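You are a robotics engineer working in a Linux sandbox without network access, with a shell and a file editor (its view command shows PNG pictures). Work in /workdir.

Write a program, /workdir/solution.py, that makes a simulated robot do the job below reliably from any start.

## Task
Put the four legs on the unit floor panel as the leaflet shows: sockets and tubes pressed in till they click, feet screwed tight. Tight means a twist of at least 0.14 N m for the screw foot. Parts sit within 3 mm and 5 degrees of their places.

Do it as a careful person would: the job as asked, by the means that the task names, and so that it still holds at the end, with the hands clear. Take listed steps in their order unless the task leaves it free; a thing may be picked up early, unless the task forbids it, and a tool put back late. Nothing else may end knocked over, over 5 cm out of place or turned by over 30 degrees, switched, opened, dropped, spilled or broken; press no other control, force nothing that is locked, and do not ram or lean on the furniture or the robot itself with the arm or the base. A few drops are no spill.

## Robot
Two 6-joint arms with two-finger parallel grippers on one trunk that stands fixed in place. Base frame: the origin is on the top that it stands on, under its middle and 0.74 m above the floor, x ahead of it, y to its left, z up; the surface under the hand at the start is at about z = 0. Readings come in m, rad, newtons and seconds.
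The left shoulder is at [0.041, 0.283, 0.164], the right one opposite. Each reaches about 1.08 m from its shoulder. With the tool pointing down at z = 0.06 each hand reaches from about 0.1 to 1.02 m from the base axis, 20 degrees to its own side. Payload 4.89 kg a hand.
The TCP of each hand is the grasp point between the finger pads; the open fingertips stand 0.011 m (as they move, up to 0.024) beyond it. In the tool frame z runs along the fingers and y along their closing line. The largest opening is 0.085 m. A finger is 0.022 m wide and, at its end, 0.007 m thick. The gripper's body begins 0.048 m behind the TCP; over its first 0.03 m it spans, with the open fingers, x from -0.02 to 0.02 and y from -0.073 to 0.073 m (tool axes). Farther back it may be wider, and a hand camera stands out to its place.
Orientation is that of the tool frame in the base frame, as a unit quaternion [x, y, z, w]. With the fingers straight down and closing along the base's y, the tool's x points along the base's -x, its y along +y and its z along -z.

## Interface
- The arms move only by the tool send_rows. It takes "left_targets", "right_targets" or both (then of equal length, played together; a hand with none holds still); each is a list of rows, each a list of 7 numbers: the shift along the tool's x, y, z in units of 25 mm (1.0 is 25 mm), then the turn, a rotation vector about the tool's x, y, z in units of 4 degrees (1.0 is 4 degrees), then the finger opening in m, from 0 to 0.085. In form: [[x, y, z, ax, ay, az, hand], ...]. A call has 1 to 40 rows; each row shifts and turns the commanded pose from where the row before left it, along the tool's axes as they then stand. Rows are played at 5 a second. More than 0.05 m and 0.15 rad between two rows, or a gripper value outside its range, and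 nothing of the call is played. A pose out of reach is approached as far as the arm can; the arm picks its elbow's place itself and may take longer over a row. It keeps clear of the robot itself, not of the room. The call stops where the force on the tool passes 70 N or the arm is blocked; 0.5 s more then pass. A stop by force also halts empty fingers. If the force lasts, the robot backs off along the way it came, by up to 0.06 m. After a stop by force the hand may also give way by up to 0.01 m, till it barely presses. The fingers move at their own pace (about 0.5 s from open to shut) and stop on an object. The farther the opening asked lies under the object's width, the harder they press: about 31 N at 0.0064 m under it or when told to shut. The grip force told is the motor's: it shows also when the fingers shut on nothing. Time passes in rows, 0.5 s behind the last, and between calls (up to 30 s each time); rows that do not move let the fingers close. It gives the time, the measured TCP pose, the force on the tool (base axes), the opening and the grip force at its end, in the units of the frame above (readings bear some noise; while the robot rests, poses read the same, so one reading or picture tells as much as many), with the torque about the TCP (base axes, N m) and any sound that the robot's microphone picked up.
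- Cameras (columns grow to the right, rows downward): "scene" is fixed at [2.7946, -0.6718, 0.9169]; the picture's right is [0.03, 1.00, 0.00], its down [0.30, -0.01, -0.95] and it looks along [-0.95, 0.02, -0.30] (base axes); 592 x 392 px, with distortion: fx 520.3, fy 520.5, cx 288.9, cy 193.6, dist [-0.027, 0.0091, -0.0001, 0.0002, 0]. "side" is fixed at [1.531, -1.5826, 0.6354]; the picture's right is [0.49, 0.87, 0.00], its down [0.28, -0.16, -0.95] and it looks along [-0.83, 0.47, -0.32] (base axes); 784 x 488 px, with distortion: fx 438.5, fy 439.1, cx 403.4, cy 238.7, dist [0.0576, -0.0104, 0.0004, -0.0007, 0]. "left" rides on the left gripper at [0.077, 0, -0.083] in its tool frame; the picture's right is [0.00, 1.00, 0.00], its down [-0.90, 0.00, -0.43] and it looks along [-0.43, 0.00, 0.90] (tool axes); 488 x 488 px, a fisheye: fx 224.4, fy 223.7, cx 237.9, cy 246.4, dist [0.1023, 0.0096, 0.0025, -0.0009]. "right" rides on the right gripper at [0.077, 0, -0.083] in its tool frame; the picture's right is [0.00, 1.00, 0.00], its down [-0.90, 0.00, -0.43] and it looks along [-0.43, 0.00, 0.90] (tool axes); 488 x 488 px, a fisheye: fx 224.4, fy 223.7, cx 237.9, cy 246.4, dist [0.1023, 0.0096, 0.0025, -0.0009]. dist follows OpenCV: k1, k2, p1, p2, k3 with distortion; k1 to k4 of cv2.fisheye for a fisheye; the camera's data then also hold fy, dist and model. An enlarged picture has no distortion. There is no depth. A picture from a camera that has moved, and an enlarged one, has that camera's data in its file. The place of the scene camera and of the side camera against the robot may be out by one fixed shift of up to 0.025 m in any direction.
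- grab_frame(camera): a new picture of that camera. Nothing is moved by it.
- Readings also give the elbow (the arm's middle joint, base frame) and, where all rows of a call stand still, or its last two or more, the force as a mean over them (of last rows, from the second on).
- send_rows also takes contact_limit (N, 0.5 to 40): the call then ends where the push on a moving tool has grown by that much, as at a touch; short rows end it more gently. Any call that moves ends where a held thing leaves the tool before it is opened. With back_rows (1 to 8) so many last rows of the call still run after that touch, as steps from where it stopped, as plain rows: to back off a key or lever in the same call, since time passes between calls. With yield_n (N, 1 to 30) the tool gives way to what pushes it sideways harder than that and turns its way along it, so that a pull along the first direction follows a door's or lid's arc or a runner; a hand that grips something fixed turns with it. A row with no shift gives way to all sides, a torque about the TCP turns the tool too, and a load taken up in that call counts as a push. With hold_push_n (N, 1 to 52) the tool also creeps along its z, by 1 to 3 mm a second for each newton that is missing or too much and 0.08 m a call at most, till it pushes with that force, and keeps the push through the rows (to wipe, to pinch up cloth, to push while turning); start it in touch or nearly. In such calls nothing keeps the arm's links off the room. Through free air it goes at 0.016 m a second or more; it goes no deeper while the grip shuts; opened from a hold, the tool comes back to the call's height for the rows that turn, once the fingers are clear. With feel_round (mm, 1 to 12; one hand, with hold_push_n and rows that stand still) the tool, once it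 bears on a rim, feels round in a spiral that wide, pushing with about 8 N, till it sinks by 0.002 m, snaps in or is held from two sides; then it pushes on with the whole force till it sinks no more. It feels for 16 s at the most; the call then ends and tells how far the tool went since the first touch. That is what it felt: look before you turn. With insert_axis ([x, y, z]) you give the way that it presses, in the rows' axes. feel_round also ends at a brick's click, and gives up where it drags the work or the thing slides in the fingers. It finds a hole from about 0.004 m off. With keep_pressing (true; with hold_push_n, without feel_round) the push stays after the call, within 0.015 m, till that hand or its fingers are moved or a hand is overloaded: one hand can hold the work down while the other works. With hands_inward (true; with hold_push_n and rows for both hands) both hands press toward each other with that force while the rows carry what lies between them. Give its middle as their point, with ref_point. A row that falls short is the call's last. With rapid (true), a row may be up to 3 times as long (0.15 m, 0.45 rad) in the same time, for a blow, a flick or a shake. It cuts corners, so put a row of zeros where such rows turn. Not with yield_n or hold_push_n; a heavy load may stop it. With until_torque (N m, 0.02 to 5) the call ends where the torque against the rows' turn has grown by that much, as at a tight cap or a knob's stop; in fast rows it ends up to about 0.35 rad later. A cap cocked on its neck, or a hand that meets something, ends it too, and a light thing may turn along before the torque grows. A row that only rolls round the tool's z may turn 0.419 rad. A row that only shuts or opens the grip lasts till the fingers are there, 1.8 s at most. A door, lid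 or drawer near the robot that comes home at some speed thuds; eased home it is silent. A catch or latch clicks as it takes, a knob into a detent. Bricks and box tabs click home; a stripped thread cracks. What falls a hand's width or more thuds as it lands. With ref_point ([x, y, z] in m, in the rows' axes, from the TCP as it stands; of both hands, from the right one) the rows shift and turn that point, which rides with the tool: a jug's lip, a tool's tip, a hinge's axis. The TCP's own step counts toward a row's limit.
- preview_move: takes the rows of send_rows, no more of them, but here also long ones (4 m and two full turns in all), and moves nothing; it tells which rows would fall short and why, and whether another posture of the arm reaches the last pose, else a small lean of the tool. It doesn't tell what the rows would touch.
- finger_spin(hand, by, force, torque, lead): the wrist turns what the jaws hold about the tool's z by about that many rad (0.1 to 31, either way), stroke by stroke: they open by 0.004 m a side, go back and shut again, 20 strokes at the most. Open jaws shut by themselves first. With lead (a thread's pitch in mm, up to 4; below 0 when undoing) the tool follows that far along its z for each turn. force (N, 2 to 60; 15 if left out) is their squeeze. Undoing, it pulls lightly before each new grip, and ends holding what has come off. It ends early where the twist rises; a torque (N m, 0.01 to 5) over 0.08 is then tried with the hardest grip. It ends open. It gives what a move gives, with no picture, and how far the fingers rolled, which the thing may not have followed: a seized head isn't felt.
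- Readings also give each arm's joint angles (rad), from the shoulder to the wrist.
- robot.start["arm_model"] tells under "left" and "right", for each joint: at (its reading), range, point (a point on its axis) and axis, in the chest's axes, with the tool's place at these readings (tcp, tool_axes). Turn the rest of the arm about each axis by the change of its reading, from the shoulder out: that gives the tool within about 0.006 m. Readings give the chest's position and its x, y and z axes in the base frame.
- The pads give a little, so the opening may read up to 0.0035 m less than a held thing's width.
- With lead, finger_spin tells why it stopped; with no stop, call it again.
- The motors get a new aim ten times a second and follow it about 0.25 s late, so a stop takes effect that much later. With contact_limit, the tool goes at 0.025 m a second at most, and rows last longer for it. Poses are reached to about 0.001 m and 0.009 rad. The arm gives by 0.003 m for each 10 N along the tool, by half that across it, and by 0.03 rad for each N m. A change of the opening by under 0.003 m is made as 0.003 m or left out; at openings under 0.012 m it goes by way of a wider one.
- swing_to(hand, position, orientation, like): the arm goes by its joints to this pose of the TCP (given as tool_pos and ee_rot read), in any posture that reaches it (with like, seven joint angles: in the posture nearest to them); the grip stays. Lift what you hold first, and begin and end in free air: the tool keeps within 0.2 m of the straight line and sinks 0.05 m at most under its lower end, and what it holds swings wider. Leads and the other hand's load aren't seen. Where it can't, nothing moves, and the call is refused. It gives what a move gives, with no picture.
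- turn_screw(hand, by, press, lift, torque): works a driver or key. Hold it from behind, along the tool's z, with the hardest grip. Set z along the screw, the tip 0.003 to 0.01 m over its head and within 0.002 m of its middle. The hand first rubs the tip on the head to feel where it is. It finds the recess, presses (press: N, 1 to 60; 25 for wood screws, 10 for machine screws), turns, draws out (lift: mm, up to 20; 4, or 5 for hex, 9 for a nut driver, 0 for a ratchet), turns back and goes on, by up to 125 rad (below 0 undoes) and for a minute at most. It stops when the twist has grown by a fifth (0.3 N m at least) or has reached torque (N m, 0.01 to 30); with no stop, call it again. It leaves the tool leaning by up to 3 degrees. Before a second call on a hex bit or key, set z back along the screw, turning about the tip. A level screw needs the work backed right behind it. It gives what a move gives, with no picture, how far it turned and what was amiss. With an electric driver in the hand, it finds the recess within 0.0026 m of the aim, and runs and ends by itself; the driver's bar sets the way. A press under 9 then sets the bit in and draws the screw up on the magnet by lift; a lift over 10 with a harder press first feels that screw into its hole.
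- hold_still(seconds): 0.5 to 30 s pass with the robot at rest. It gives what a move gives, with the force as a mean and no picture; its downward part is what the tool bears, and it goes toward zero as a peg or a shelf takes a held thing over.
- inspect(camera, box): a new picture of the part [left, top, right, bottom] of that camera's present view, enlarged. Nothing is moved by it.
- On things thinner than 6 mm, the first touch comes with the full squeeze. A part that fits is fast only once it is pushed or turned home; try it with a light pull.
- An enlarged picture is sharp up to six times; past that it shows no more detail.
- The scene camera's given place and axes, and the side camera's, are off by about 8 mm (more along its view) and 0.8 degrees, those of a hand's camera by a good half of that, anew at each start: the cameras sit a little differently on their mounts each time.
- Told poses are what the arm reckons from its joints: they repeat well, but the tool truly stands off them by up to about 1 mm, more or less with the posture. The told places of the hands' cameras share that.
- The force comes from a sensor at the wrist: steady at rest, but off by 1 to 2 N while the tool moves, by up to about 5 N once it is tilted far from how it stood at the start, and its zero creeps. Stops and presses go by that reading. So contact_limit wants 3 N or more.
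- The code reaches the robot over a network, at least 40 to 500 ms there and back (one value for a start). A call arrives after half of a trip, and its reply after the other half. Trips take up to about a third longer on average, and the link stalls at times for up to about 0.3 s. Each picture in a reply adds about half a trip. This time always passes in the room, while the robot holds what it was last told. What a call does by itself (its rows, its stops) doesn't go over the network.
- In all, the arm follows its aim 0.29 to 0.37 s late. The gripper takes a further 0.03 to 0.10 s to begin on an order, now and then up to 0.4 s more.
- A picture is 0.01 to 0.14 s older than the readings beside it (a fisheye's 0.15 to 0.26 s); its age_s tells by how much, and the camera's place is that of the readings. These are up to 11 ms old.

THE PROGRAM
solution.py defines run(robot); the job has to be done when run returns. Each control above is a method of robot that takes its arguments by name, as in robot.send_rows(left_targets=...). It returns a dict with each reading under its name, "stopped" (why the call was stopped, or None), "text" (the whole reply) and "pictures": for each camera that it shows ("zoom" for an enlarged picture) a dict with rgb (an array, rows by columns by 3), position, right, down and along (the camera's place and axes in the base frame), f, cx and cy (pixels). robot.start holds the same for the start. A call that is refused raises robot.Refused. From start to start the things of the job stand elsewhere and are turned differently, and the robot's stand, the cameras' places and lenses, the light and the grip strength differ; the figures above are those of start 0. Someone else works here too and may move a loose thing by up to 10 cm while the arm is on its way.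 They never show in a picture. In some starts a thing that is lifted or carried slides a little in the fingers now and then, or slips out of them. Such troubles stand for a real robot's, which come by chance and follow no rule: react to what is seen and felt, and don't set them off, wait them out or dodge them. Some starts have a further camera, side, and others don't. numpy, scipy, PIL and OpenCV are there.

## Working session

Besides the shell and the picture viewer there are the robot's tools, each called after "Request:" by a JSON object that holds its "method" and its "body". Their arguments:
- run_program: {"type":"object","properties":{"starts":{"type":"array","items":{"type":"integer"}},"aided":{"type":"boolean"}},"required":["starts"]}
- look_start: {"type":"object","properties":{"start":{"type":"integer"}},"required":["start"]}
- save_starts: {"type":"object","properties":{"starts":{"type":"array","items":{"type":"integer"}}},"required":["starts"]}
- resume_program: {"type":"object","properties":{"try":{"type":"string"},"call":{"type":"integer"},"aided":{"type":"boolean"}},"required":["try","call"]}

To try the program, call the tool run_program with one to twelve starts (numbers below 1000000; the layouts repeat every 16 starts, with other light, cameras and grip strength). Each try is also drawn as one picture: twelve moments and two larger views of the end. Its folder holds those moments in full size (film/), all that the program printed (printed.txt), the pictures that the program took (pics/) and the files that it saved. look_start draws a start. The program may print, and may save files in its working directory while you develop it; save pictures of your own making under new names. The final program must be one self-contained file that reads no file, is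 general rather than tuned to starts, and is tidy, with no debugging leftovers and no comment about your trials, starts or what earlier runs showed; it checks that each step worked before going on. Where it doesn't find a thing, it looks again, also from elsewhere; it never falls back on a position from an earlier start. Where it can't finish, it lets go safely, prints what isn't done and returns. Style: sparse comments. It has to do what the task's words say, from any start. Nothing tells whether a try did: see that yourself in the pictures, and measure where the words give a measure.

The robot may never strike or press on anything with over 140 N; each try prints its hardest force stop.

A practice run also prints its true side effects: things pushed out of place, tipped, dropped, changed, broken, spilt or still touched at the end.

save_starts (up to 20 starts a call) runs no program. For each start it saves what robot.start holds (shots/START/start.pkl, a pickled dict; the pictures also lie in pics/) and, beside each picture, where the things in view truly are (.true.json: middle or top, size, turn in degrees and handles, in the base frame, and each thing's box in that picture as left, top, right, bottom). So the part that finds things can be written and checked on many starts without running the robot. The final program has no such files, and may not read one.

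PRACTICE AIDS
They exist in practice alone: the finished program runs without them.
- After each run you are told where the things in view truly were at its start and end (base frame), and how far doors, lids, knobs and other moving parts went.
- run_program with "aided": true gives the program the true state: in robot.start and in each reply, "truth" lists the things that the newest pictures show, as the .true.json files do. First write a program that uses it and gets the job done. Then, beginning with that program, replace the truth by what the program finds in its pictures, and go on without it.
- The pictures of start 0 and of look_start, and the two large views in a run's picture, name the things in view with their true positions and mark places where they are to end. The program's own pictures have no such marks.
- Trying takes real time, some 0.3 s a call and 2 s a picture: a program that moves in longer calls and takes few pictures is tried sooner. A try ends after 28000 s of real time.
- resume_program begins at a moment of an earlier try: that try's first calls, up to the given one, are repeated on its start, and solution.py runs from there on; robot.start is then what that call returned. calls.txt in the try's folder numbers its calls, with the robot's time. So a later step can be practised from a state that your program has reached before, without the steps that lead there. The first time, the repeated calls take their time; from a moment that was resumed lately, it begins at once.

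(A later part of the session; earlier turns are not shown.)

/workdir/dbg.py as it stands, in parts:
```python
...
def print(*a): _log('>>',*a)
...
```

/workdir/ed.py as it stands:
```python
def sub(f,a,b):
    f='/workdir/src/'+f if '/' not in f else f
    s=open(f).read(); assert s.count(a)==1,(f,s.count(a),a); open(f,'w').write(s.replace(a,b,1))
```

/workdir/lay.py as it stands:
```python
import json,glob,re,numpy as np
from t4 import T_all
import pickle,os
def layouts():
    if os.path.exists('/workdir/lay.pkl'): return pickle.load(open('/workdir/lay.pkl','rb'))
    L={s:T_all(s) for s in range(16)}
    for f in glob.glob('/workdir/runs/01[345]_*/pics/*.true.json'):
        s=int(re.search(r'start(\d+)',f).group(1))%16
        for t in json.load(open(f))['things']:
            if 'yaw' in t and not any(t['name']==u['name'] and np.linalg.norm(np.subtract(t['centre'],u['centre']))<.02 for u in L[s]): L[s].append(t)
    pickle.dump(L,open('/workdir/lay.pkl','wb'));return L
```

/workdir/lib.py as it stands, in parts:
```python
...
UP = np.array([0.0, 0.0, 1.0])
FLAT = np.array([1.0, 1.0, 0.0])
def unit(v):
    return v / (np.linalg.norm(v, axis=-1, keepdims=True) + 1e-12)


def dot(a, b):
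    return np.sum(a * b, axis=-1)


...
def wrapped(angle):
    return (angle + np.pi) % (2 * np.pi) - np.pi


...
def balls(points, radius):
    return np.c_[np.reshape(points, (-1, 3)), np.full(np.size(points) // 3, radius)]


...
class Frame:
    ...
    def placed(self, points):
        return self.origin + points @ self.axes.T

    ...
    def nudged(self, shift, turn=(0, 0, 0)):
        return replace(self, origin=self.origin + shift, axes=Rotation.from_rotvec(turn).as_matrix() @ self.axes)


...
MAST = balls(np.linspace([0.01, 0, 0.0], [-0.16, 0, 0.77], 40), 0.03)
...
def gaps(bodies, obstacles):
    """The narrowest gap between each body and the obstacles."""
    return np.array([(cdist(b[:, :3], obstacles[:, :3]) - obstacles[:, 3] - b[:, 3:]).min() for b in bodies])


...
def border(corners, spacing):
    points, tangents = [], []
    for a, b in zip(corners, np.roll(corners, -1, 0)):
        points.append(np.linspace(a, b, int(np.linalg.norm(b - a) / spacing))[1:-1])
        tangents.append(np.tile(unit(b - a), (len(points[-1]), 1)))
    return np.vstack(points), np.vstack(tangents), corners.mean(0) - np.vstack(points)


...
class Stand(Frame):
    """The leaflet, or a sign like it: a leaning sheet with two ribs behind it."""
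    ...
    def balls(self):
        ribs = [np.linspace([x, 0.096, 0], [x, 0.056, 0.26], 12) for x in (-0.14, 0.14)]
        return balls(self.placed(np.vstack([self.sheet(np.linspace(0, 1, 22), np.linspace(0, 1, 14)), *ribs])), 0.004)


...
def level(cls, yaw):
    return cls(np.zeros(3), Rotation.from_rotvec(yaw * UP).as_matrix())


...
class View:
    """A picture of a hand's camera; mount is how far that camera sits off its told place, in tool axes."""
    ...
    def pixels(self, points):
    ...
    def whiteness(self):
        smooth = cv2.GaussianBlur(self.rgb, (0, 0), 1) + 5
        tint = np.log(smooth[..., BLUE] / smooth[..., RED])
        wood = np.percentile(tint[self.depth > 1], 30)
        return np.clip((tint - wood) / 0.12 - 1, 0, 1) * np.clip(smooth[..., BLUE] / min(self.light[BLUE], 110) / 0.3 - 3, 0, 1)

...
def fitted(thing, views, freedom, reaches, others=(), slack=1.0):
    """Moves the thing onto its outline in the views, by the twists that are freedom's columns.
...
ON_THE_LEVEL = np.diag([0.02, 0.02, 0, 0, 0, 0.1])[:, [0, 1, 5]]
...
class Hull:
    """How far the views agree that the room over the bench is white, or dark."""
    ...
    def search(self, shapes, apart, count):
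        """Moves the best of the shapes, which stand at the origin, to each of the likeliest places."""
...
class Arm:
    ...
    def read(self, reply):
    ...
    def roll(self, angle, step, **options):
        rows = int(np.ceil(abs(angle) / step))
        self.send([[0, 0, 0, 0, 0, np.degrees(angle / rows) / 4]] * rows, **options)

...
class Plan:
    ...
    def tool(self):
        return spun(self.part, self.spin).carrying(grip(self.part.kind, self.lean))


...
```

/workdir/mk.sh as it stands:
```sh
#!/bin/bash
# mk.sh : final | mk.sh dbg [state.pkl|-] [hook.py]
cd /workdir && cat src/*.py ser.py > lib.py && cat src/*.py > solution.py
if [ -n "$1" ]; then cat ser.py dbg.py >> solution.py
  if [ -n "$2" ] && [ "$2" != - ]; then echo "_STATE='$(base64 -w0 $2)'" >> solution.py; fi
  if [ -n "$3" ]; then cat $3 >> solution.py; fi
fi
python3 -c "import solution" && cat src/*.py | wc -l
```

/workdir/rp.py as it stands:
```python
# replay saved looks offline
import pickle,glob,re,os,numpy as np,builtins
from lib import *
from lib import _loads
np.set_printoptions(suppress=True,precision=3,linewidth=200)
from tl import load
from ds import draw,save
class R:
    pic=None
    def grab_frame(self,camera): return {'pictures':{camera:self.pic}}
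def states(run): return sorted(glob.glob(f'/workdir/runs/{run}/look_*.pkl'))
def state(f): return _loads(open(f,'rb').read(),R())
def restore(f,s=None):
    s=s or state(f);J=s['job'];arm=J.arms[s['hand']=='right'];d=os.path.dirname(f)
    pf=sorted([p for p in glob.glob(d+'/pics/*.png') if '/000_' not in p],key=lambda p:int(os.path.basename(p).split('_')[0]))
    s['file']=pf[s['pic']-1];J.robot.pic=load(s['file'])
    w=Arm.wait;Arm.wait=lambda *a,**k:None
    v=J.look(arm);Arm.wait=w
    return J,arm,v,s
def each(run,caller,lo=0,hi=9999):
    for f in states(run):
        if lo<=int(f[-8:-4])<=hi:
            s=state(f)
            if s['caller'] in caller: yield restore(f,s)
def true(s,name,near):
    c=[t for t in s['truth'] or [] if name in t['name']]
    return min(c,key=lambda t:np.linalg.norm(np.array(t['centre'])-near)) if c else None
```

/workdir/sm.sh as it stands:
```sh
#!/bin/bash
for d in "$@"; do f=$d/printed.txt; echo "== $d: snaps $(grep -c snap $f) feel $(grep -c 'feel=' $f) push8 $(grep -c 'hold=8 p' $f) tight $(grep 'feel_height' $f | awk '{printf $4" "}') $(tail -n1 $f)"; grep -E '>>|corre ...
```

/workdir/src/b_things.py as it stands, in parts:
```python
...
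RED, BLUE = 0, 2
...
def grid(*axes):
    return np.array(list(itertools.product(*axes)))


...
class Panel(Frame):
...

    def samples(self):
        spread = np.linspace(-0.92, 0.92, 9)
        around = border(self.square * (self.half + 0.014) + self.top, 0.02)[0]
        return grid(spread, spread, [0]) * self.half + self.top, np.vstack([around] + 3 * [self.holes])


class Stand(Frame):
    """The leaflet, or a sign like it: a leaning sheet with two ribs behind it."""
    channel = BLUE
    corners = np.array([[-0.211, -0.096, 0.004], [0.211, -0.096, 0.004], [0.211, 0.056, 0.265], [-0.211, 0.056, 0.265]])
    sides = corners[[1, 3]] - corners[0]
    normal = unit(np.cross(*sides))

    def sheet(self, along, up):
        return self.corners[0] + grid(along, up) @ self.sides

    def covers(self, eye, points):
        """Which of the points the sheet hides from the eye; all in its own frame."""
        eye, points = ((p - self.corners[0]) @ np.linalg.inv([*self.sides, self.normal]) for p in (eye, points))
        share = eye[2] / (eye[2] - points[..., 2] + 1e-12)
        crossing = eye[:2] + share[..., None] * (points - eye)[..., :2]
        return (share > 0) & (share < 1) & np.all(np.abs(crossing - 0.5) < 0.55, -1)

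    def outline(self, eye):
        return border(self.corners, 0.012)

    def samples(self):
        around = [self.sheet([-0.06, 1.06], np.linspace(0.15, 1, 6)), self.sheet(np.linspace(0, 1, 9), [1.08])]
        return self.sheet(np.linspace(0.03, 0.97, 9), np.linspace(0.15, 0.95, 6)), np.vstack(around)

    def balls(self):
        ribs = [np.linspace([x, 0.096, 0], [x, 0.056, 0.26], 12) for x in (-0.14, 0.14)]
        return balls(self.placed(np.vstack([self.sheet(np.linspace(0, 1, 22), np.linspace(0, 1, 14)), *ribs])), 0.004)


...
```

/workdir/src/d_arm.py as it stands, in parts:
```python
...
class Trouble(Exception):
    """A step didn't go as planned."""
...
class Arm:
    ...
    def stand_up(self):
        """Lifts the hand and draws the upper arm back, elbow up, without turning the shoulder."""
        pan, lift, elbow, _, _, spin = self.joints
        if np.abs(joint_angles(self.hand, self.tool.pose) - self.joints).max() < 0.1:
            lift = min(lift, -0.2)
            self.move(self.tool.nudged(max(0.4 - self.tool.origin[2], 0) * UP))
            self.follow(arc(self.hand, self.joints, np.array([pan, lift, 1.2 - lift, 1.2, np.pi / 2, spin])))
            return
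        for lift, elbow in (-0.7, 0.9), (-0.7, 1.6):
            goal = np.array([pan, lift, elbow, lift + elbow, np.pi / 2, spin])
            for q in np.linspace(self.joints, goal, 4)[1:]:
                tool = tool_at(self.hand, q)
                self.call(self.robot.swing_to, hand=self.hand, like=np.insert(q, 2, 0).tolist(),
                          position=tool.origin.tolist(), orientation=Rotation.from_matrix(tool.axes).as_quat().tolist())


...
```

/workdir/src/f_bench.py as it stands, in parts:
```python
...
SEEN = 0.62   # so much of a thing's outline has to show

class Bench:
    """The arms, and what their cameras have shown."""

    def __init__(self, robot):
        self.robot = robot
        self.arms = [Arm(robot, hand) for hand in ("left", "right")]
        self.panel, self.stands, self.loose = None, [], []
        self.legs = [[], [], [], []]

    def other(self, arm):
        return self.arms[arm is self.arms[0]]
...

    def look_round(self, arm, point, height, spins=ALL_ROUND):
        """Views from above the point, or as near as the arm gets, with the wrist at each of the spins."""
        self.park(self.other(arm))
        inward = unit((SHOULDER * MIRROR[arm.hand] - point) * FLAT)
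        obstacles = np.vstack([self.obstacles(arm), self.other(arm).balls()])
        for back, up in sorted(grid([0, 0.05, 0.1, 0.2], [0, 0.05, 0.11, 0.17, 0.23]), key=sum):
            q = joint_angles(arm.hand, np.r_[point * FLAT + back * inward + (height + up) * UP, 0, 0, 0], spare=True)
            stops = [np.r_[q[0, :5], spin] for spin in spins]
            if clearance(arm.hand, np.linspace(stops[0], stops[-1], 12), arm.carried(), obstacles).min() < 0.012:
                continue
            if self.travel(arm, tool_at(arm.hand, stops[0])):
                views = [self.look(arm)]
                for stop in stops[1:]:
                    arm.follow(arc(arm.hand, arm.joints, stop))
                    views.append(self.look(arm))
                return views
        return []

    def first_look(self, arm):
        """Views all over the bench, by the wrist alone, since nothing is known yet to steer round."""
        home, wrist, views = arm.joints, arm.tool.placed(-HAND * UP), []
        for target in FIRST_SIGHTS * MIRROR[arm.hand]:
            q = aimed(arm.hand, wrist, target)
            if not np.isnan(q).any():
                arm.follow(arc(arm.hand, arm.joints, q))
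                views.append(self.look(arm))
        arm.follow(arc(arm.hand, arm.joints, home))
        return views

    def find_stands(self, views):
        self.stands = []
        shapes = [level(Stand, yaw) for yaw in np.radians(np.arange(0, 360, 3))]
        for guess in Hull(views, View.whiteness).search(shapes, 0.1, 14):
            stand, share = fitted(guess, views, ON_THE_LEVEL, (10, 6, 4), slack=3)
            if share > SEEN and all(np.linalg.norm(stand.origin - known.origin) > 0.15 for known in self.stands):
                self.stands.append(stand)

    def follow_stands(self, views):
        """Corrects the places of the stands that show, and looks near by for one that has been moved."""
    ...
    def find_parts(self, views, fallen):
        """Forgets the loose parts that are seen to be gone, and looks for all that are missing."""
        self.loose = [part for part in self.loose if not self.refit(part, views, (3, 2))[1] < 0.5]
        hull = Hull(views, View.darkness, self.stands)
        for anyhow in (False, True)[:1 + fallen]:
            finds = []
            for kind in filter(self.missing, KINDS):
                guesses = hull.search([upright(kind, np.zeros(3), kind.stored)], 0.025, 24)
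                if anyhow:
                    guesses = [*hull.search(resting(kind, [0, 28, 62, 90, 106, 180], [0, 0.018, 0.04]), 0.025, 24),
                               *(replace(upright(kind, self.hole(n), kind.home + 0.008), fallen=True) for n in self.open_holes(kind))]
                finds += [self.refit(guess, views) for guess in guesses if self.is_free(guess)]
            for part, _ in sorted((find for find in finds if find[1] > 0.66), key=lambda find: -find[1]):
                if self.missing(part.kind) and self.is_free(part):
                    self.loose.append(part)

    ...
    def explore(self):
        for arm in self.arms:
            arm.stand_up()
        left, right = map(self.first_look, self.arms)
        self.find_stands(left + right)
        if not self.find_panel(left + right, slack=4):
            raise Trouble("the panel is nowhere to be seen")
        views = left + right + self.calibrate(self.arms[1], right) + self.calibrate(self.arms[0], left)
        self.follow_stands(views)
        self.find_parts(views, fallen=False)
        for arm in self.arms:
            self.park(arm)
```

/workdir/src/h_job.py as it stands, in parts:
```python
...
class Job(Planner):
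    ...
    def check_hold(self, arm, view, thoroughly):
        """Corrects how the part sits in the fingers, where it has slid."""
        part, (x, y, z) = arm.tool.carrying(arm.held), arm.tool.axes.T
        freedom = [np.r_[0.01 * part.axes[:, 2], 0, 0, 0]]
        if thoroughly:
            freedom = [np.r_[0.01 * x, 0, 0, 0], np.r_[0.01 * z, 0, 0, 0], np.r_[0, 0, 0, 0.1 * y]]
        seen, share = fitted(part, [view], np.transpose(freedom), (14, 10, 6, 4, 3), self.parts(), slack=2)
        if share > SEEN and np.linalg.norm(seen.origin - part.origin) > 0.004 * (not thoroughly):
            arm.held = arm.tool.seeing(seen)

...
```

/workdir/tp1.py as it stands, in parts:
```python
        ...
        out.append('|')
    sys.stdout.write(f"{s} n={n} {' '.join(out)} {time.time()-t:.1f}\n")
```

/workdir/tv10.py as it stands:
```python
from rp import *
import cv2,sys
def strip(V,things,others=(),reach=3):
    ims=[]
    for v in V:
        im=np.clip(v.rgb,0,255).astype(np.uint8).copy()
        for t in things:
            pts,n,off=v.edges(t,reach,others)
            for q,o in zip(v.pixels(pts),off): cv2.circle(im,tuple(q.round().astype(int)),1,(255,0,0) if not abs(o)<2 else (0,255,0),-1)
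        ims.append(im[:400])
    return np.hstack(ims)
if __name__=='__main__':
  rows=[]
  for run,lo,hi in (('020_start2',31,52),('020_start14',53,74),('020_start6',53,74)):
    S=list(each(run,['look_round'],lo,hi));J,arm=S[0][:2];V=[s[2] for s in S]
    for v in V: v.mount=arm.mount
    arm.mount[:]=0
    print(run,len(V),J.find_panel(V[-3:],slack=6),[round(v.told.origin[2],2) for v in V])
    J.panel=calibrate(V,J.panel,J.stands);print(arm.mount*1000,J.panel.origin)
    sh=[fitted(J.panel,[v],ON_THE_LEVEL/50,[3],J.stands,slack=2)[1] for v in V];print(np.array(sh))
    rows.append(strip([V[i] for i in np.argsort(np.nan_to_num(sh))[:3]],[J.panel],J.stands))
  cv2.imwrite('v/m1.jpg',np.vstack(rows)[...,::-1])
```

View /workdir/runs/023_start27/film.png

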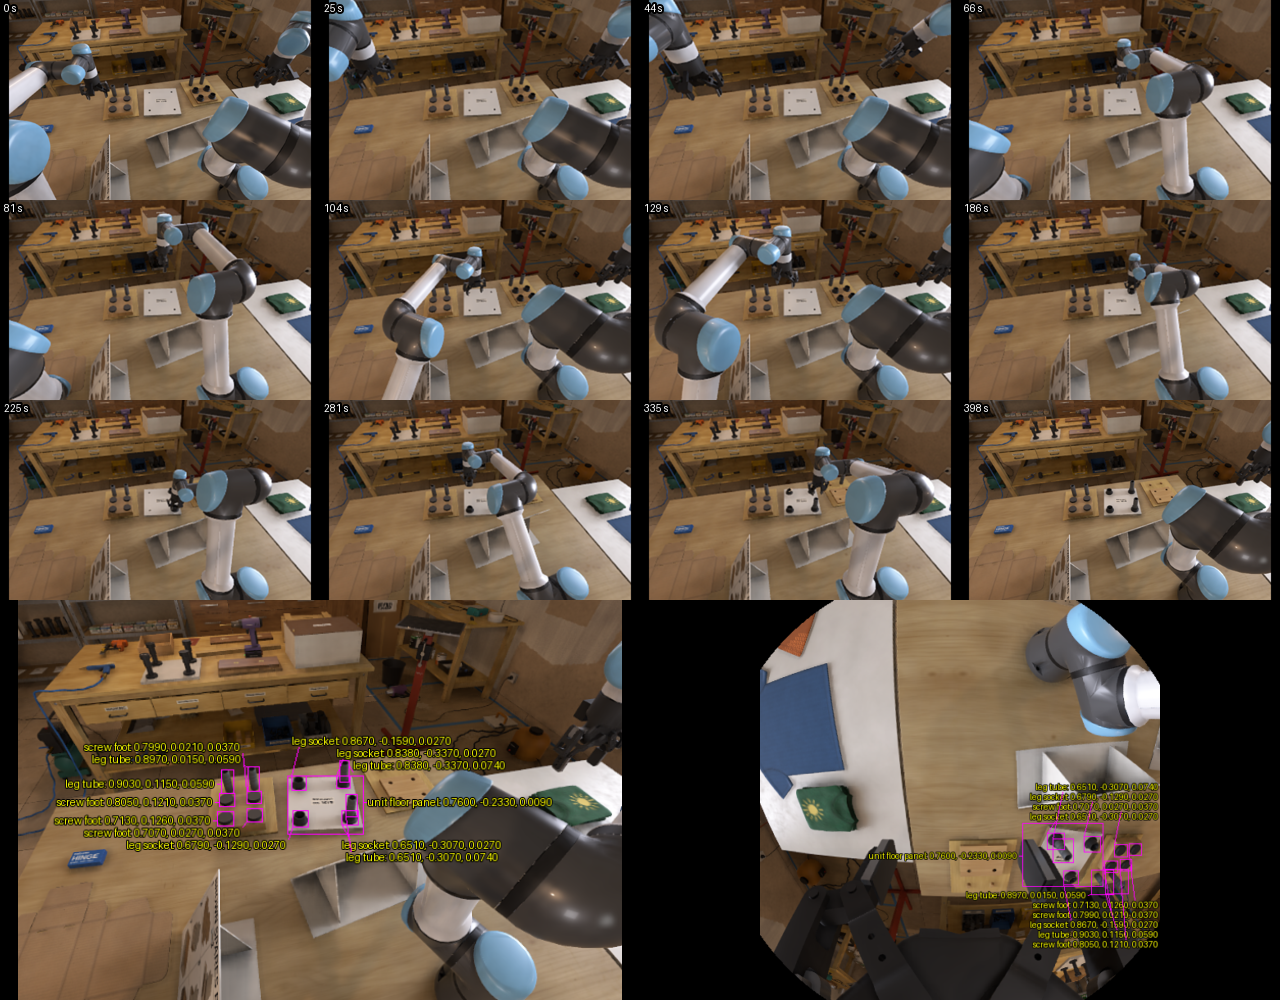

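```bash
cd /workdir; ./sm.sh runs/023_start{109,35,36,25,28}; grep -v '^\[[0-9]* [0-9]*s\]    ' runs/023_start27/printed.txt | cut -c1-200 | head -n 14; python3 - <<'E'
from rp import *
s=state('runs/023_start27/step_0184.pkl');J=s['job']
for a in J.arms: builtins.print(a.hand,a.tool.pose,a.joints)
a=J.arms[1];b=a.balls()
for st in J.stands: builtins.print(st.origin,np.degrees(st.yaw),gaps([b],st.balls()))
builtins.print(gaps([b],MAST),gaps([b],J.arms[0].balls()), (b[:21,2]-b[:21,3]).min())
from lay import layouts
for t in layouts()[11]:
    if 'leg' not in t['name'] and 'foot' not in t['name']: builtins.print(t)
E
```

```text
== runs/023_start109: snaps 8 feel 0 push8 2 tight 0.1420 0.1420 0.1421 0.1421  [512 1031s] end
[512 1031s] >> done
== runs/023_start35: snaps 8 feel 1 push8 2 tight 0.1422 0.1423 0.1421 0.1424  [518 1140s] end
[169 372s] hold err [-1.4  0.8  7.2] corrected by [-0.  -0.  -6.7] [ 0.  0. -0.]
[518 1140s] >> done
== runs/023_start36: snaps 8 feel 2 push8 5 tight 0.1419 0.1418 0.1417 0.1420  [517 1046s] end
[155 303s] hold err [ 0.2 -0.9  3.7] corrected by [-0.  -0.  -4.4] [0. 0. 0.]
[517 1046s] >> done
== runs/023_start25: snaps 8 feel 0 push8 3 tight 0.1421 0.1418 0.1414 0.1415  [503 1008s] end
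[503 1008s] >> done
== runs/023_start28: snaps 8 feel 2 push8 3 tight 0.1420 0.1418 0.1420 0.1421  [512 981s] end
[512 981s] >> done
[30 50s] find_stands [(array([0.153 , 0.1569]), -179.9), (array([ 0.2151, -0.7521]), -1.0)]
[52 92s] calibrate right [ 5.7 -2.1 -1.4 -0.3 -8.6 -0.6] views 7
[74 135s] calibrate left [ -0.6   1.7   0.3 -13.8  -1.3  -4. ] views 7
[74 135s] follow_stands [(array([0.1498, 0.1625]), -180.0), (array([ 0.2081, -0.7499]), -1.8)]
[74 135s] find_parts missing [0, 0, 0] []
[75 155s] pick socket [ 0.7977 -0.6269  0.032 ] right spin 330 lean -0 hole 2 cost 0.48
[86 176s] hold err [-0.6 -1.3 -0.3] 
[93 190s] pick socket [ 0.7057 -0.6285  0.032 ] right spin 330 lean -0 hole 1 cost 0.22
[104 211s] hold err [-0.6 -1.2  0.1] 
[112 229s] pick socket [ 0.7041 -0.5293  0.032 ] right spin 345 lean -0 hole 0 cost 0.33
[122 248s] hold err [-0.7 -0.9 -0.6] 
[129 262s] pick socket [ 0.7961 -0.5277  0.032 ] right spin 345 lean -0 hole 3 cost 0.35
[139 283s] hold err [-0.1 -1.6  0.5] 
[145 296s] pick tube [ 0.8946 -0.5262  0.059 ] right spin 345 lean -0 hole 1 cost 0.29
left [ 0.039  0.23   0.63  -0.     0.006  0.002] [ 0.911 -0.447  1.042  0.599  1.576  0.911]
right [ 0.895  0.011  0.088  0.521  0.264 -0.006] [ 0.321  1.115  0.597  1.972  1.525 -0.194]
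[0.15  0.162 0.   ] -179.9830020399672 [0.219]
[ 0.208 -0.75   0.   ] -1.8346068354309975 [0.226]
[0.18] [0.475] 0.10400000000000001
{'name': 'unit floor panel', 'centre': [0.759, -0.231, 0.009], 'size': [0.264, 0.282, 0.018], 'yaw': 81.0, 'tilt': 0, 'foot_top_z': [0.0, 0.018], 'box': [-11, 180, 104, 317]}
{'name': 'unit floor parts board', 'centre': [0.81, 0.071, 0.023], 'size': [0.25, 0.3, 0.045], 'yaw': 87.0, 'tilt': 0, 'foot_top_z': [0.0, 0.045], 'box': [101, 204, 232, 333]}
{'name': 'unit floor leaflet', 'centre': [0.402, -0.28, 0.133], 'size': [0.42, 0.193, 0.265], 'yaw': 100.0, 'tilt': 0, 'foot_top_z': [0.0, 0.265], 'box': [-50, -13, 88, 174]}
```

```bash
cd /workdir; cat ds.py tv10.py | head -60; cat > tv11.py <<'E'
from rp import *
import sys,cv2
from lay import layouts
run=sys.argv[1];lay=int(run.split('start')[1])%16
V=[v for J,a,v,s in each(run,['first_look'],0,40)]
u=[t for t in layouts()[lay] if 'leaflet' in t['name']][0]
st=level(Stand,np.radians(u['yaw'])).nudged(np.array(u['centre'])*FLAT)
ims=[];ws=[]
for v in V:
    im=v.rgb.astype(np.uint8).copy()
    P=st.placed(border(Stand.corners,0.02)[0]);px=v.pixels(P)
    for p in px: cv2.circle(im,tuple(p.round().astype(int).tolist()),1,(255,0,0),-1)
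    ims.append(im[:380,40:440]);ws.append(np.repeat((v.whiteness()*255*(v.depth>1))[:380,40:440,None],3,2).astype(np.uint8))
n=len(V)//2
while len(ims)<8: ims.append(ims[0]*0);ws.append(ims[0]*0)
M=np.vstack([np.hstack(ims[:4]),np.hstack(ws[:4]),np.hstack(ims[4:8]),np.hstack(ws[4:8])])
cv2.imwrite('v/m1.jpg',M[...,::-1])
builtins.print(len(V),fitted(st,V,ON_THE_LEVEL,(10,6,4),slack=3)[1],[round(fitted(st,[v],ON_THE_LEVEL/10,(4,),slack=3)[1],2) for v in V])
shapes = [level(Stand, yaw) for yaw in np.radians(np.arange(0, 360, 3))]
for g in Hull(V, View.whiteness).search(shapes, 0.1, 14):
    s,sh=fitted(g,V,ON_THE_LEVEL,(10,6,4),slack=3);builtins.print(g.origin,round(np.degrees(g.yaw)),s.origin,round(np.degrees(s.yaw)),round(sh,2))
E
python3 tv11.py 023_start27
```

```text
# offline dataset helpers
import glob,re,os,json,numpy as np
from tl import load
from lay import layouts
def src(*names):
    g={}
    exec(compile(''.join(open('/workdir/src/'+n).read() for n in names),'src','exec'),g)
    return g
S=0.437;C=np.sqrt(1-S*S)
CAM=np.array([[0,1,0],[-C,0,-S],[-S,0,C]]).T
def tool(p):
    A=np.array([p['right'],p['down'],p['along']]).T@CAM.T
    u,_,v=np.linalg.svd(A);A=u@v
    return p['position']-A@[0.077,0,-0.083],A
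def pics(run):
    out=[]
    for f in sorted(glob.glob(f'/workdir/runs/{run}/pics/*_left.png')+glob.glob(f'/workdir/runs/{run}/pics/*_right.png')):
        if '/000_' in f: continue
        p=load(f);p['hand']='left' if 'left' in os.path.basename(f) else 'right';p['file']=f
        out.append(p)
    return out
RUNS=['015_start96','015_start98','015_start100','015_start103','015_start105','015_start110','015_start107','015_start111','014_start24','014_start13']
def lay(run): return layouts()[int(re.search(r'start(\d+)',run).group(1))%16]
def views(g,run,mounts):
    P=pics(run);V=[]
    home={}
    for p in P:
        t,A=tool(p);p['q']=g['joint_angles'](p['hand'],g['pose_of'](t,A))[0];p['A']=A;p['t']=t
    G=g['gripper_balls'](0.085)
    for k,p in enumerate(P):
        own=g['balls'](p['t']+G[:,:3]@p['A'].T,0);own[:,3]=G[:,3]+0.003
        palm=g['balls'](p['t']+np.array([[0,y,z] for y in(-.05,-.025,0,.025,.05) for z in(-.07,-.09)])@p['A'].T,0.022)
        B=[own,g['MAST'],*g['PEDESTAL'].values()]
        if not np.isnan(p['q'][0]): B.append(g['arm_balls'](p['hand'],p['q'],G)[0][:46])
        oq=[o['q'] for o in P[:8] if o['hand']!=p['hand'] and not np.isnan(o['q'][0])]
        if k<8 and oq:
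            q=np.mean(oq,0);q[3:5]=1.2,np.pi/2;q[1:3]=-0.2,1.4
            B.append(g['arm_balls']('left' if p['hand']=='right' else 'right',q,G)[0])
        v=g['View'](p,p['A'],mounts[p['hand']],np.vstack(B));v.hand=p['hand'];v.file=p['file'];V.append(v)
    return V
ALL=('a_geometry.py','b_things.py','c_vision.py','d_arm.py')
def draw(v,things,reach=4,k=1,others=()):
    import cv2
    a=v.rgb.copy();a[v.depth<2]=a[v.depth<2]*0.8+[0,30,0]
    a=cv2.resize(a.clip(0,255).astype(np.uint8),None,fx=k,fy=k,interpolation=cv2.INTER_CUBIC)
    for th in things:
        P,N,m=v.edges(th,reach,others)
        for p,mm in zip((v.pixels(P)+.5)*k-.5,m):
            col=(255,0,0) if np.isnan(mm) else (0,255,0) if abs(mm)<1 else (255,255,0) if mm>0 else (0,200,255)
            cv2.circle(a,tuple(np.round(p*8).astype(int)),8,col,-1,cv2.LINE_AA,3)
    return a
def save(ims,cols,f='v/m1.jpg'):
    import cv2
    ims=list(ims)
    while len(ims)%cols: ims.append(ims[0]*0)
    cv2.imwrite(f,np.vstack([np.hstack(ims[i:i+cols]) for i in range(0,len(ims),cols)])[...,::-1],[cv2.IMWRITE_JPEG_QUALITY,90])
from rp import *
import cv2,sys
def strip(V,things,others=(),reach=3):
    ims=[]
8 0.6271676300578035 [np.float64(0.39), np.float64(0.39), np.float64(0.53), nan, np.float64(0.87), np.float64(0.88), np.float64(0.89), np.float64(0.86)]
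[0.155 0.155 0.   ] 180 [0.153 0.157 0.   ] -180 0.85
[ 0.23  -0.785  0.   ] -12 [ 0.215 -0.752  0.   ] -1 0.74
[ 0.405 -0.28   0.   ] -81 [ 0.4   -0.276  0.   ] -81 0.44
[ 0.13 -0.81  0.  ] -18 [ 0.114 -0.756  0.   ] -4 0.63
[ 0.37  -0.755  0.   ] 45 [ 0.348 -0.77   0.   ] 43 0.16
[ 0.475 -0.77   0.   ] 39 [ 0.481 -0.756  0.   ] 38 0.28
[ 0.365 -0.38   0.   ] 126 [ 0.369 -0.388  0.   ] 127 0.17
[0.08 0.23 0.  ] 84 [0.083 0.238 0.   ] 78 0.25
[ 0.68  -0.275  0.   ] 132 [ 0.698 -0.299  0.   ] 129 0.19
[ 0.445 -0.495  0.   ] 162 [ 0.437 -0.495  0.   ] 161 0.19
[0.01  0.125 0.   ] 123 [0.014 0.11  0.   ] 127 0.2
[ 0.2   -0.675  0.   ] -78 [ 0.205 -0.702  0.   ] -69 0.16
[0.245 0.095 0.   ] -135 [0.253 0.093 0.   ] -134 0.23
[ 0.58 -0.75  0.  ] -15 [ 0.592 -0.768  0.   ] -10 0.42
```

View /workdir/v/m1.jpg

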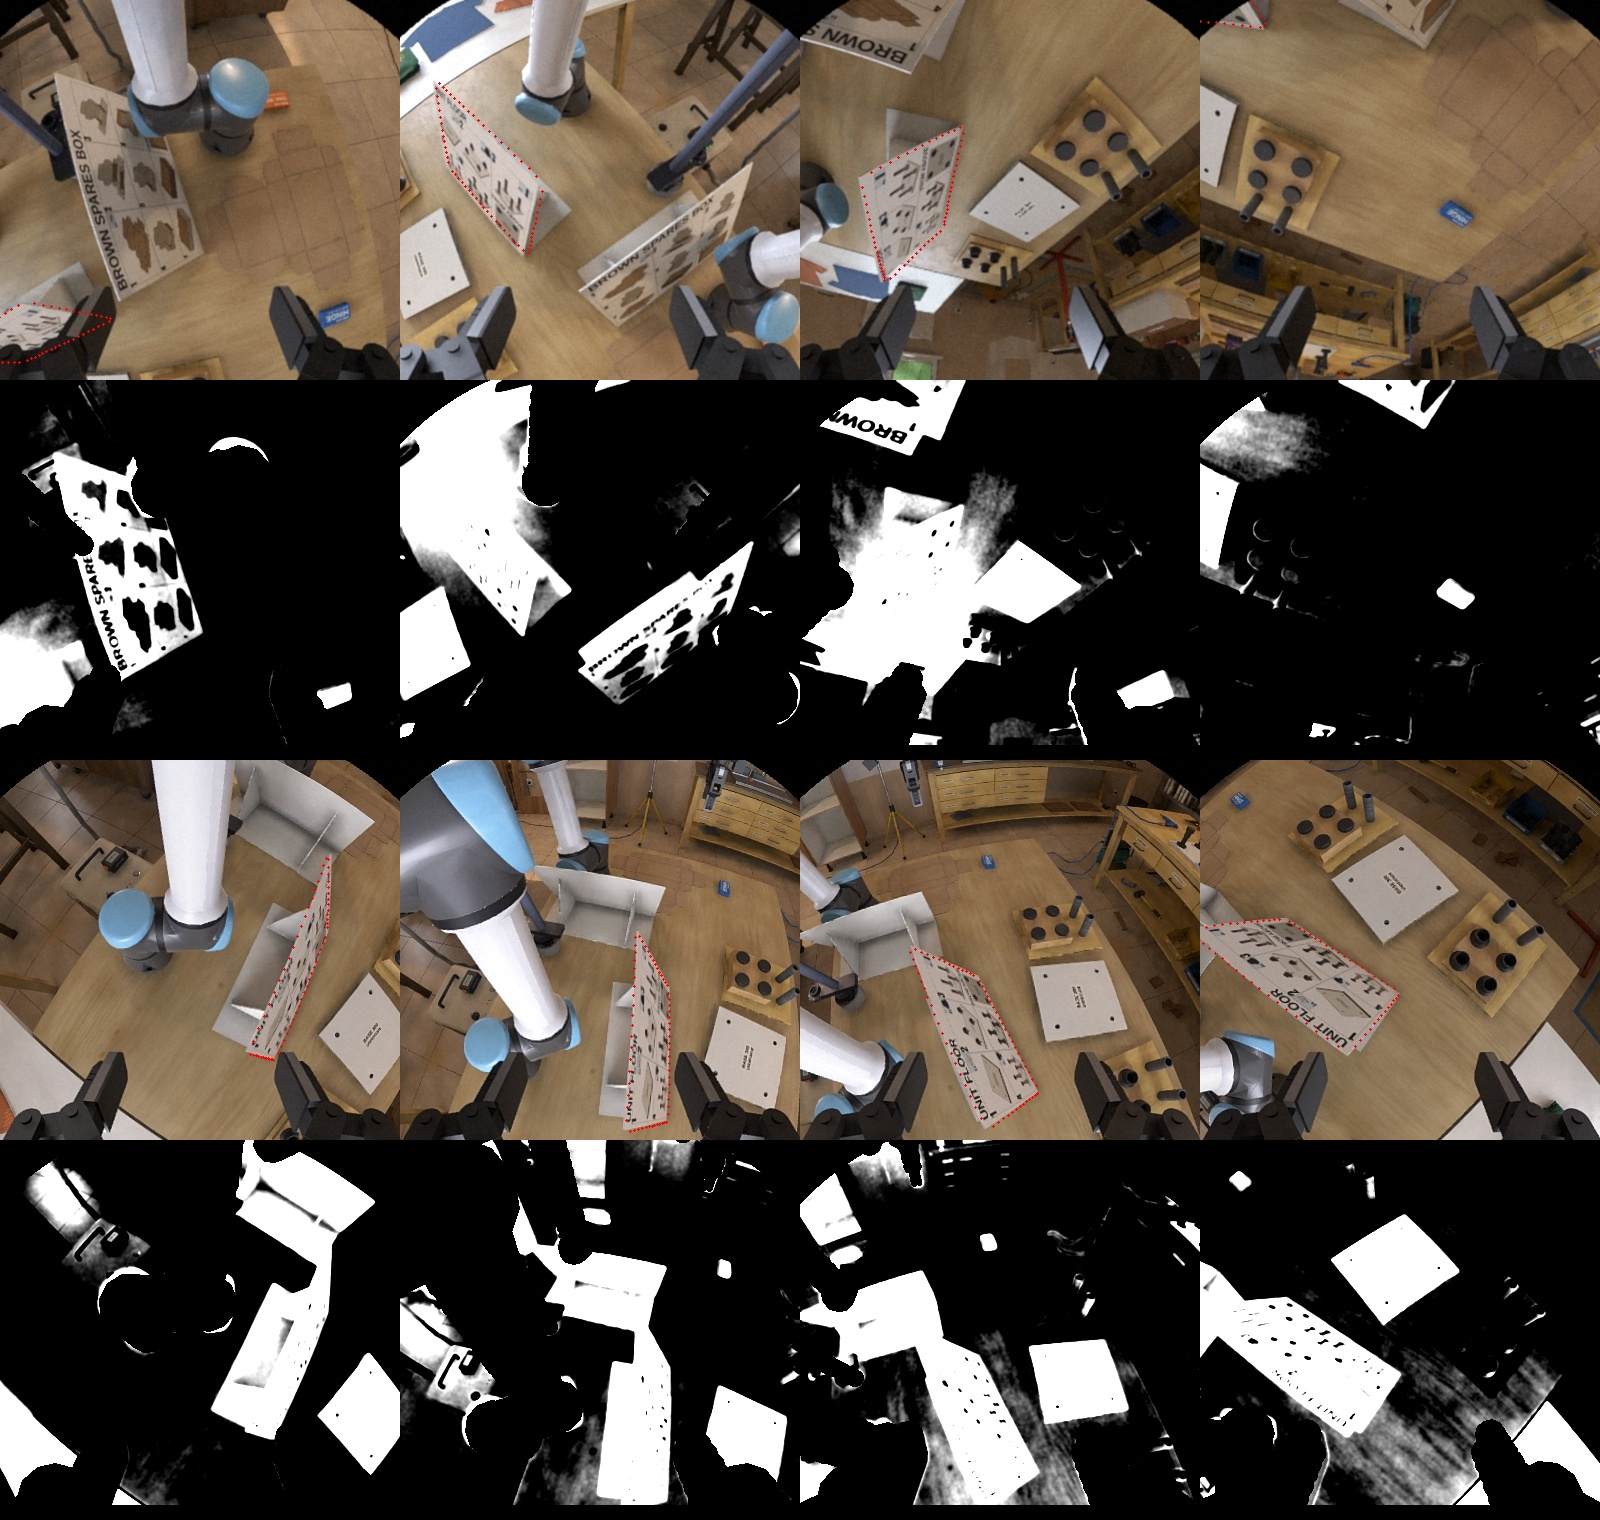

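```bash
cd /workdir; python3 - <<'E'
from ed import sub
s=open('src/b_things.py').read()
a=s.index('class Stand(Frame):');b=s.index('    def samples(self):\n        around = [self.sheet')
new='''def piercing(plate, eye, points):
    """For the line from the eye through each point: how far along it meets a flat convex plate; NaN if it doesn't."""
    normal = unit(np.cross(plate[1] - plate[0], plate[2] - plate[1]))
    share = dot(plate[0] - eye, normal) / (dot(points - eye, normal) + 1e-12)
    inward = unit(np.cross(normal, np.roll(plate, -1, 0) - plate))
    depths = (eye + share[..., None] * (points - eye)) @ inward.T - dot(plate, inward)
    return np.where((share > 0) & (depths.min(-1) > -0.012), share, np.nan)


class Stand(Frame):
    """The leaflet, or a sign like it: a leaning sheet on a base, with two ribs behind it."""
    channel = BLUE
    corners = np.array([[-0.211, -0.096, 0.004], [0.211, -0.096, 0.004], [0.211, 0.056, 0.265], [-0.211, 0.056, 0.265]])
    base = np.array([[-0.211, -0.096, 0.004], [0.211, -0.096, 0.004], [0.211, 0.096, 0.004], [-0.211, 0.096, 0.004]])
    ribs = np.array([[[x, -0.096, 0], [x, 0.096, 0], [x, 0.056, 0.26]] for x in (-0.14, 0.14)])
    sides = corners[[1, 3]] - corners[0]
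    normal = unit(np.cross(*sides))

    def sheet(self, along, up):
        return self.corners[0] + grid(along, up) @ self.sides

    def covers(self, eye, points):
        """Which of the points it hides from the eye; all in its own frame."""
        return np.any([piercing(plate, eye, points) < 1 for plate in (self.corners, *self.ribs)], 0)

    def outline(self, eye):
        pieces = []
        for plate, other in itertools.permutations([self.corners, self.base]):
            points, tangents, inward = border(plate, 0.012)
            beyond = points - 0.03 * unit(inward)
            free = np.isnan([piercing(behind, eye, beyond) for behind in (other, *self.ribs)]).all(0)
            pieces.append((points[free], tangents[free], inward[free]))
        return map(np.vstack, zip(*pieces))

'''
s=s[:a]+new+s[b:]
open('src/b_things.py','w').write(s)
sub('b_things.py','''        ribs = [np.linspace([x, 0.096, 0], [x, 0.056, 0.26], 12) for x in (-0.14, 0.14)]
''','''        ribs = [np.linspace(*rib[1:], 12) for rib in self.ribs]
''')
E
./mk.sh dbg; cat > tv12.py <<'E'
from rp import *
import sys,cv2,time,glob
from lay import layouts
def truth(run):
    lay=int(run.split('start')[1])%16
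    u=[t for t in layouts()[lay] if 'leaflet' in t['name']][0]
    return level(Stand,np.radians(u['yaw'])).nudged(np.array(u['centre'])*FLAT)
def views(run):
    V=[];C=[]
    for J,a,v,s in each(run,['first_look','look_round'],0,76):
        v.hand=a.hand;(V if s['caller']=='first_look' else C).append(v)
    return V[:8],C[:14]
def mounts(run):
    f=sorted(glob.glob(f'runs/{run}/step_*.pkl'))
    return {a.hand:a.mount for a in state(f[-1])['job'].arms}
def finds(V,slack,reaches=(10,6,4)):
    shapes = [level(Stand, yaw) for yaw in np.radians(np.arange(0, 360, 3))]
    out=[]
    for g in Hull(V, View.whiteness).search(shapes, 0.1, 14):
        for turn in 0,np.pi: out.append(fitted(g.nudged(0,turn*UP),V,ON_THE_LEVEL,reaches,slack=slack))
    return sorted([o for o in out if o[1]>0],key=lambda o:-o[1])
def show(F,st): return ' '.join(f"{'*' if np.linalg.norm(s.origin-st.origin)<.02 and abs(wrapped(s.yaw-st.yaw))<.1 else ''}({s.origin[0]:.2f},{s.origin[1]:.2f},{np.degrees(s.yaw):.0f}):{sh:.2f}" for s,sh in F[:4])
if __name__=='__main__':
  for run in sys.argv[1:]:
    run=run.replace('runs/','');V,C=views(run);st=truth(run)
    for v in V: v.mount=np.zeros(6)
    t=time.time();builtins.print(run,len(V),show(finds(V,4),st),f'{time.time()-t:.1f}')
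    M=mounts(run)
    for v in V+C: v.mount=M[v.hand]
    t=time.time();builtins.print('       cal',len(C),show(finds(V+C,2,(10,6,4,3)),st),f'{time.time()-t:.1f}')
E
python3 tv12.py 023_start27 023_start25 023_start109 023_start35 021_start14 021_start2
```

```text
1399
023_start27 8 (0.15,0.16,-180):0.91 *(0.40,-0.28,99):0.83 (0.15,0.16,0):0.63 (0.40,-0.28,-81):0.63 2.0
       cal 14 (0.15,0.16,-180):0.86 *(0.40,-0.28,99):0.86 (0.40,-0.28,-81):0.61 (0.15,0.16,0):0.56 5.3
023_start25 8 (-0.22,0.01,-134):0.84 *(0.29,-0.12,152):0.82 (1.01,-0.48,136):0.67 (-0.21,0.01,47):0.65 1.8
       cal 14 *(0.29,-0.12,152):0.87 (-0.22,0.01,-135):0.80 (1.02,-0.47,135):0.64 (-0.22,0.01,46):0.58 5.0
023_start109 8 *(0.30,-0.08,140):0.94 (-0.22,0.08,-135):0.90 (-0.22,0.08,46):0.68 (0.30,-0.08,-39):0.63 1.7
       cal 14 *(0.30,-0.07,140):0.94 (-0.22,0.08,-135):0.87 (-0.22,0.08,45):0.62 (0.30,-0.07,-40):0.61 4.9
023_start35 8 *(0.30,-0.33,120):0.97 (0.30,-0.33,-60):0.60 (0.85,-0.69,-135):0.57 (0.85,-0.68,45):0.52 1.7
       cal 14 *(0.30,-0.33,120):0.95 (0.30,-0.33,-60):0.61 (0.25,-0.25,120):0.61 (0.84,-0.70,-135):0.56 5.0
021_start14 8 *(0.28,-0.36,120):0.90 (1.01,-0.76,-45):0.57 (0.24,-0.28,121):0.57 (1.01,-0.76,133):0.52 1.8
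       cal 14 *(0.29,-0.36,121):0.93 (1.02,-0.76,135):0.70 (0.86,-0.76,-135):0.62 (0.28,-0.36,-60):0.60 5.0
021_start2 8 *(0.32,-0.46,133):0.95 (-0.22,-0.27,46):0.62 (1.02,-0.76,133):0.60 (0.33,-0.46,-47):0.59 1.8
       cal 14 *(0.33,-0.45,133):0.93 (1.02,-0.76,135):0.61 (0.35,-0.47,-47):0.55 (-0.18,-0.24,45):0.37 5.4
```

```bash
cd /workdir; python3 - <<'E'
from ed import sub
sub('f_bench.py','''    def find_stands(self, views):
        self.stands = []
        shapes = [level(Stand, yaw) for yaw in np.radians(np.arange(0, 360, 3))]
        for guess in Hull(views, View.whiteness).search(shapes, 0.1, 14):
            stand, share = fitted(guess, views, ON_THE_LEVEL, (10, 6, 4), slack=3)
            if share > SEEN and all(np.linalg.norm(stand.origin - known.origin) > 0.15 for known in self.stands):
                self.stands.append(stand)
''','''    def find_stands(self, views, slack):
        shapes = [level(Stand, yaw) for yaw in np.radians(np.arange(0, 360, 3))]
        finds = [fitted(guess.nudged(0, turn * UP), views, ON_THE_LEVEL, (10, 6, 4), slack=slack)
                 for guess in Hull(views, View.whiteness).search(shapes, 0.1, 14) for turn in (0, np.pi)]
        self.stands = []
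        for stand in best_first(finds, SEEN):
            if all(np.linalg.norm(stand.origin - known.origin) > 0.15 for known in self.stands):
                self.stands.append(stand)
        if not any(stand.origin[0] > 0 for stand in self.stands):
            raise Trouble("the leaflet is nowhere to be seen")
''')
sub('f_bench.py','''            for part, _ in sorted((find for find in finds if find[1] > 0.66), key=lambda find: -find[1]):
''','''            for part in best_first(finds, 0.66):
''')
sub('f_bench.py','''

class Bench:''','''

def best_first(finds, least):
    return [thing for thing, _ in sorted((find for find in finds if find[1] > least), key=lambda find: -find[1])]


class Bench:''')
sub('f_bench.py','''        self.find_stands(left + right)
''','''        self.find_stands(left + right, slack=4)
''')
sub('f_bench.py','''        self.follow_stands(views)
        self.find_parts(views, fallen=False)
''','''        self.find_stands(views, slack=2)
        self.find_parts(views, fallen=False)
''')
sub('d_arm.py','''            lift = min(lift, -0.2)
''','''            lift = np.clip(lift - 0.2, -0.8, -0.2)
''')
sub('h_job.py','''> 0.004 * (not thoroughly):''','''> 0.08 * part.length * (not thoroughly):''')
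E
grep -h 'hold err' runs/02[0-3]_*/printed.txt | grep -v corrected | sed 's/.*err \[//; s/\]//' | awk '{n++; if ($3>1.5||$3<-1.5||$1*$1+$2*$2>6) print} END{print n}'; grep -n -i -E 'LOST|NEW|slip' runs/009_start29/printed.txt runs/008_start29/printed.txt runs/010_start109/printed.txt | cut -c1-170 | head -40
```

```text
 3.3 -0.4 -0.3 
 2.6 -1.4 -0.4 
 2.1 -1.3  0.  
 3.4 -0.6 -0.2 
-2.4  2.1 -0.4 
 1.1 -0.1  2.9 
169
runs/009_start29/printed.txt:2:   NEW unit floor parts board [0.758, 0.026, 0.013] 138.0 0 t 16.8
runs/009_start29/printed.txt:3:   NEW unit floor parts board [0.342, 0.437, 0.023] 134.0 0 t 30.5
runs/009_start29/printed.txt:4:leg socket 0 w 0.042 0.042 g 26.9 slip [ 0.4 -0.  -0.3] tilt 0 t 30.5
runs/009_start29/printed.txt:6:   NEW leg socket [0.643, 0.179, 0.027] 138.0 0 t 44.9
runs/009_start29/printed.txt:7:leg socket 1 w 0.042 0.042 g 26.5 slip [0.6 0.1 0.6] tilt 0 t 57.7
runs/009_start29/printed.txt:9:   NEW leg socket [0.507, 0.048, 0.027] 138.0 0 t 73.2
runs/009_start29/printed.txt:10:leg socket 2 w 0.042 0.042 g 26.7 slip [ 0.3  0.1 -0.1] tilt 0 t 87.9
runs/009_start29/printed.txt:12:   NEW leg socket [0.382, 0.179, 0.027] 138.0 0 t 103.2
runs/009_start29/printed.txt:13:leg socket 3 w 0.042 0.042 g 26.6 slip [ 0.1 -0.   0.5] tilt 0 t 116.5
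runs/009_start29/printed.txt:15:   NEW leg socket [0.52, 0.31, 0.027] 138.0 0 t 132.7
runs/009_start29/printed.txt:16:   NEW leg tube [0.776, 0.126, 0.059] 138.0 0 t 143.0
runs/009_start29/printed.txt:17:   NEW unit floor parts board [0.753, 0.025, 0.013] 138.0 0 t 143.0
runs/009_start29/printed.txt:18:leg tube 0 w 0.0319 0.0319 g 27.1 slip [0.9 0.3 0.1] tilt 0 t 143.0
runs/009_start29/printed.txt:20:   NEW leg tube [0.645, 0.18, 0.074] 138.0 0 t 159.9
runs/009_start29/printed.txt:21:leg tube 1 w 0.0319 0.0319 g 26.9 slip [-0.5 -0.3 -0.6] tilt 0 t 171.6
runs/009_start29/printed.txt:23:   NEW leg tube [0.508, 0.049, 0.074] 134.0 0 t 188.5
runs/009_start29/printed.txt:25:leg tube 2 w 0.0319 0.0319 g 26.9 slip [ 0.8 -0.4  0.1] tilt 0 t 200.7
runs/009_start29/printed.txt:27:   NEW leg tube [0.383, 0.178, 0.074] 138.0 0 t 217.4
runs/009_start29/printed.txt:28:leg tube 3 w 0.0319 0.0319 g 26.8 slip [-0.1 -0.2 -0.6] tilt 0 t 228.2
runs/009_start29/printed.txt:30:   NEW leg tube [0.52, 0.31, 0.074] 134.0 0 t 244.6
runs/009_start29/printed.txt:31:screw foot 0 w 0.054 0.054 g 26.8 slip [ 0.1  0.6 -0.2] tilt 0 t 257.0
runs/009_start29/printed.txt:34:   NEW screw foot [0.646, 0.181, 0.128] 134.0 0 t 272.2
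runs/009_start29/printed.txt:40:screw foot 1 w 0.0 0.0 g 20.3 slip [-189.7   -4.5   -2.1] tilt 0 t 281.4
runs/009_start29/printed.txt:41:LOST [{'name': 'screw foot', 'centre': [0.646, 0.181, 0.128], 'size': [0.054, 0.054, 0.048], 'yaw': 134.0, 'tilt': 0, 'foot_top_z': [0.104
runs/009_start29/printed.txt:51:screw foot 2 w 0.054 0.054 g 26.8 slip [-0.2  0.2 -0.3] tilt 1 t 300.6
runs/009_start29/printed.txt:59:   NEW screw foot [0.384, 0.179, 0.128] 134.0 0 t 312.9
runs/009_start29/printed.txt:65:screw foot 3 w 0.054 0.054 g 26.8 slip [ 0.4 -0.1 -0.3] tilt 0 t 324.5
runs/008_start29/printed.txt:10:    if rr is not robot.start and np.linalg.norm(np.subtract(t['centre'],x.pose(h)[0]))>0.05: print('   NEW',t['name'],t['centre'],t['yaw']
runs/010_start109/printed.txt:2:   NEW unit floor parts board [0.758, 0.026, 0.013] 138.0 0 t 17.8
runs/010_start109/printed.txt:3:   NEW unit floor leaflet [0.302, -0.075, 0.133] 140.0 0 t 17.8
runs/010_start109/printed.txt:4:   NEW unit floor parts board [0.342, 0.437, 0.023] 134.0 0 t 32.3
runs/010_start109/printed.txt:5:leg socket 0 w 0.0421 0.0413 g 42.0 slip [ 0.  -0.6 -0. ] tilt 0 t 32.3
runs/010_start109/printed.txt:6:   NEW leg socket [0.643, 0.18, 0.027] 147.0 0 t 48.3
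runs/010_start109/printed.txt:7:leg socket 1 w 0.0421 0.0421 g 41.9 slip [ 0.   0.9 -0.8] tilt 0 t 61.3
runs/010_start109/printed.txt:8:   NEW leg socket [0.507, 0.049, 0.027] 137.0 0 t 77.7
runs/010_start109/printed.txt:9:leg socket 2 w 0.0421 0.0421 g 41.4 slip [0.7 0.1 0.1] tilt 0 t 93.0
runs/010_start109/printed.txt:11:   NEW leg socket [0.382, 0.178, 0.028] 142.0 0 t 112.3
runs/010_start109/printed.txt:12:leg socket 3 w 0.0421 0.0421 g 42.5 slip [-0.4 -0.5 -0.3] tilt 0 t 126.8
runs/010_start109/printed.txt:13:   NEW leg socket [0.519, 0.31, 0.027] 138.0 0 t 144.1
runs/010_start109/printed.txt:14:   NEW leg tube [0.775, 0.126, 0.059] 138.0 0 t 154.9
```

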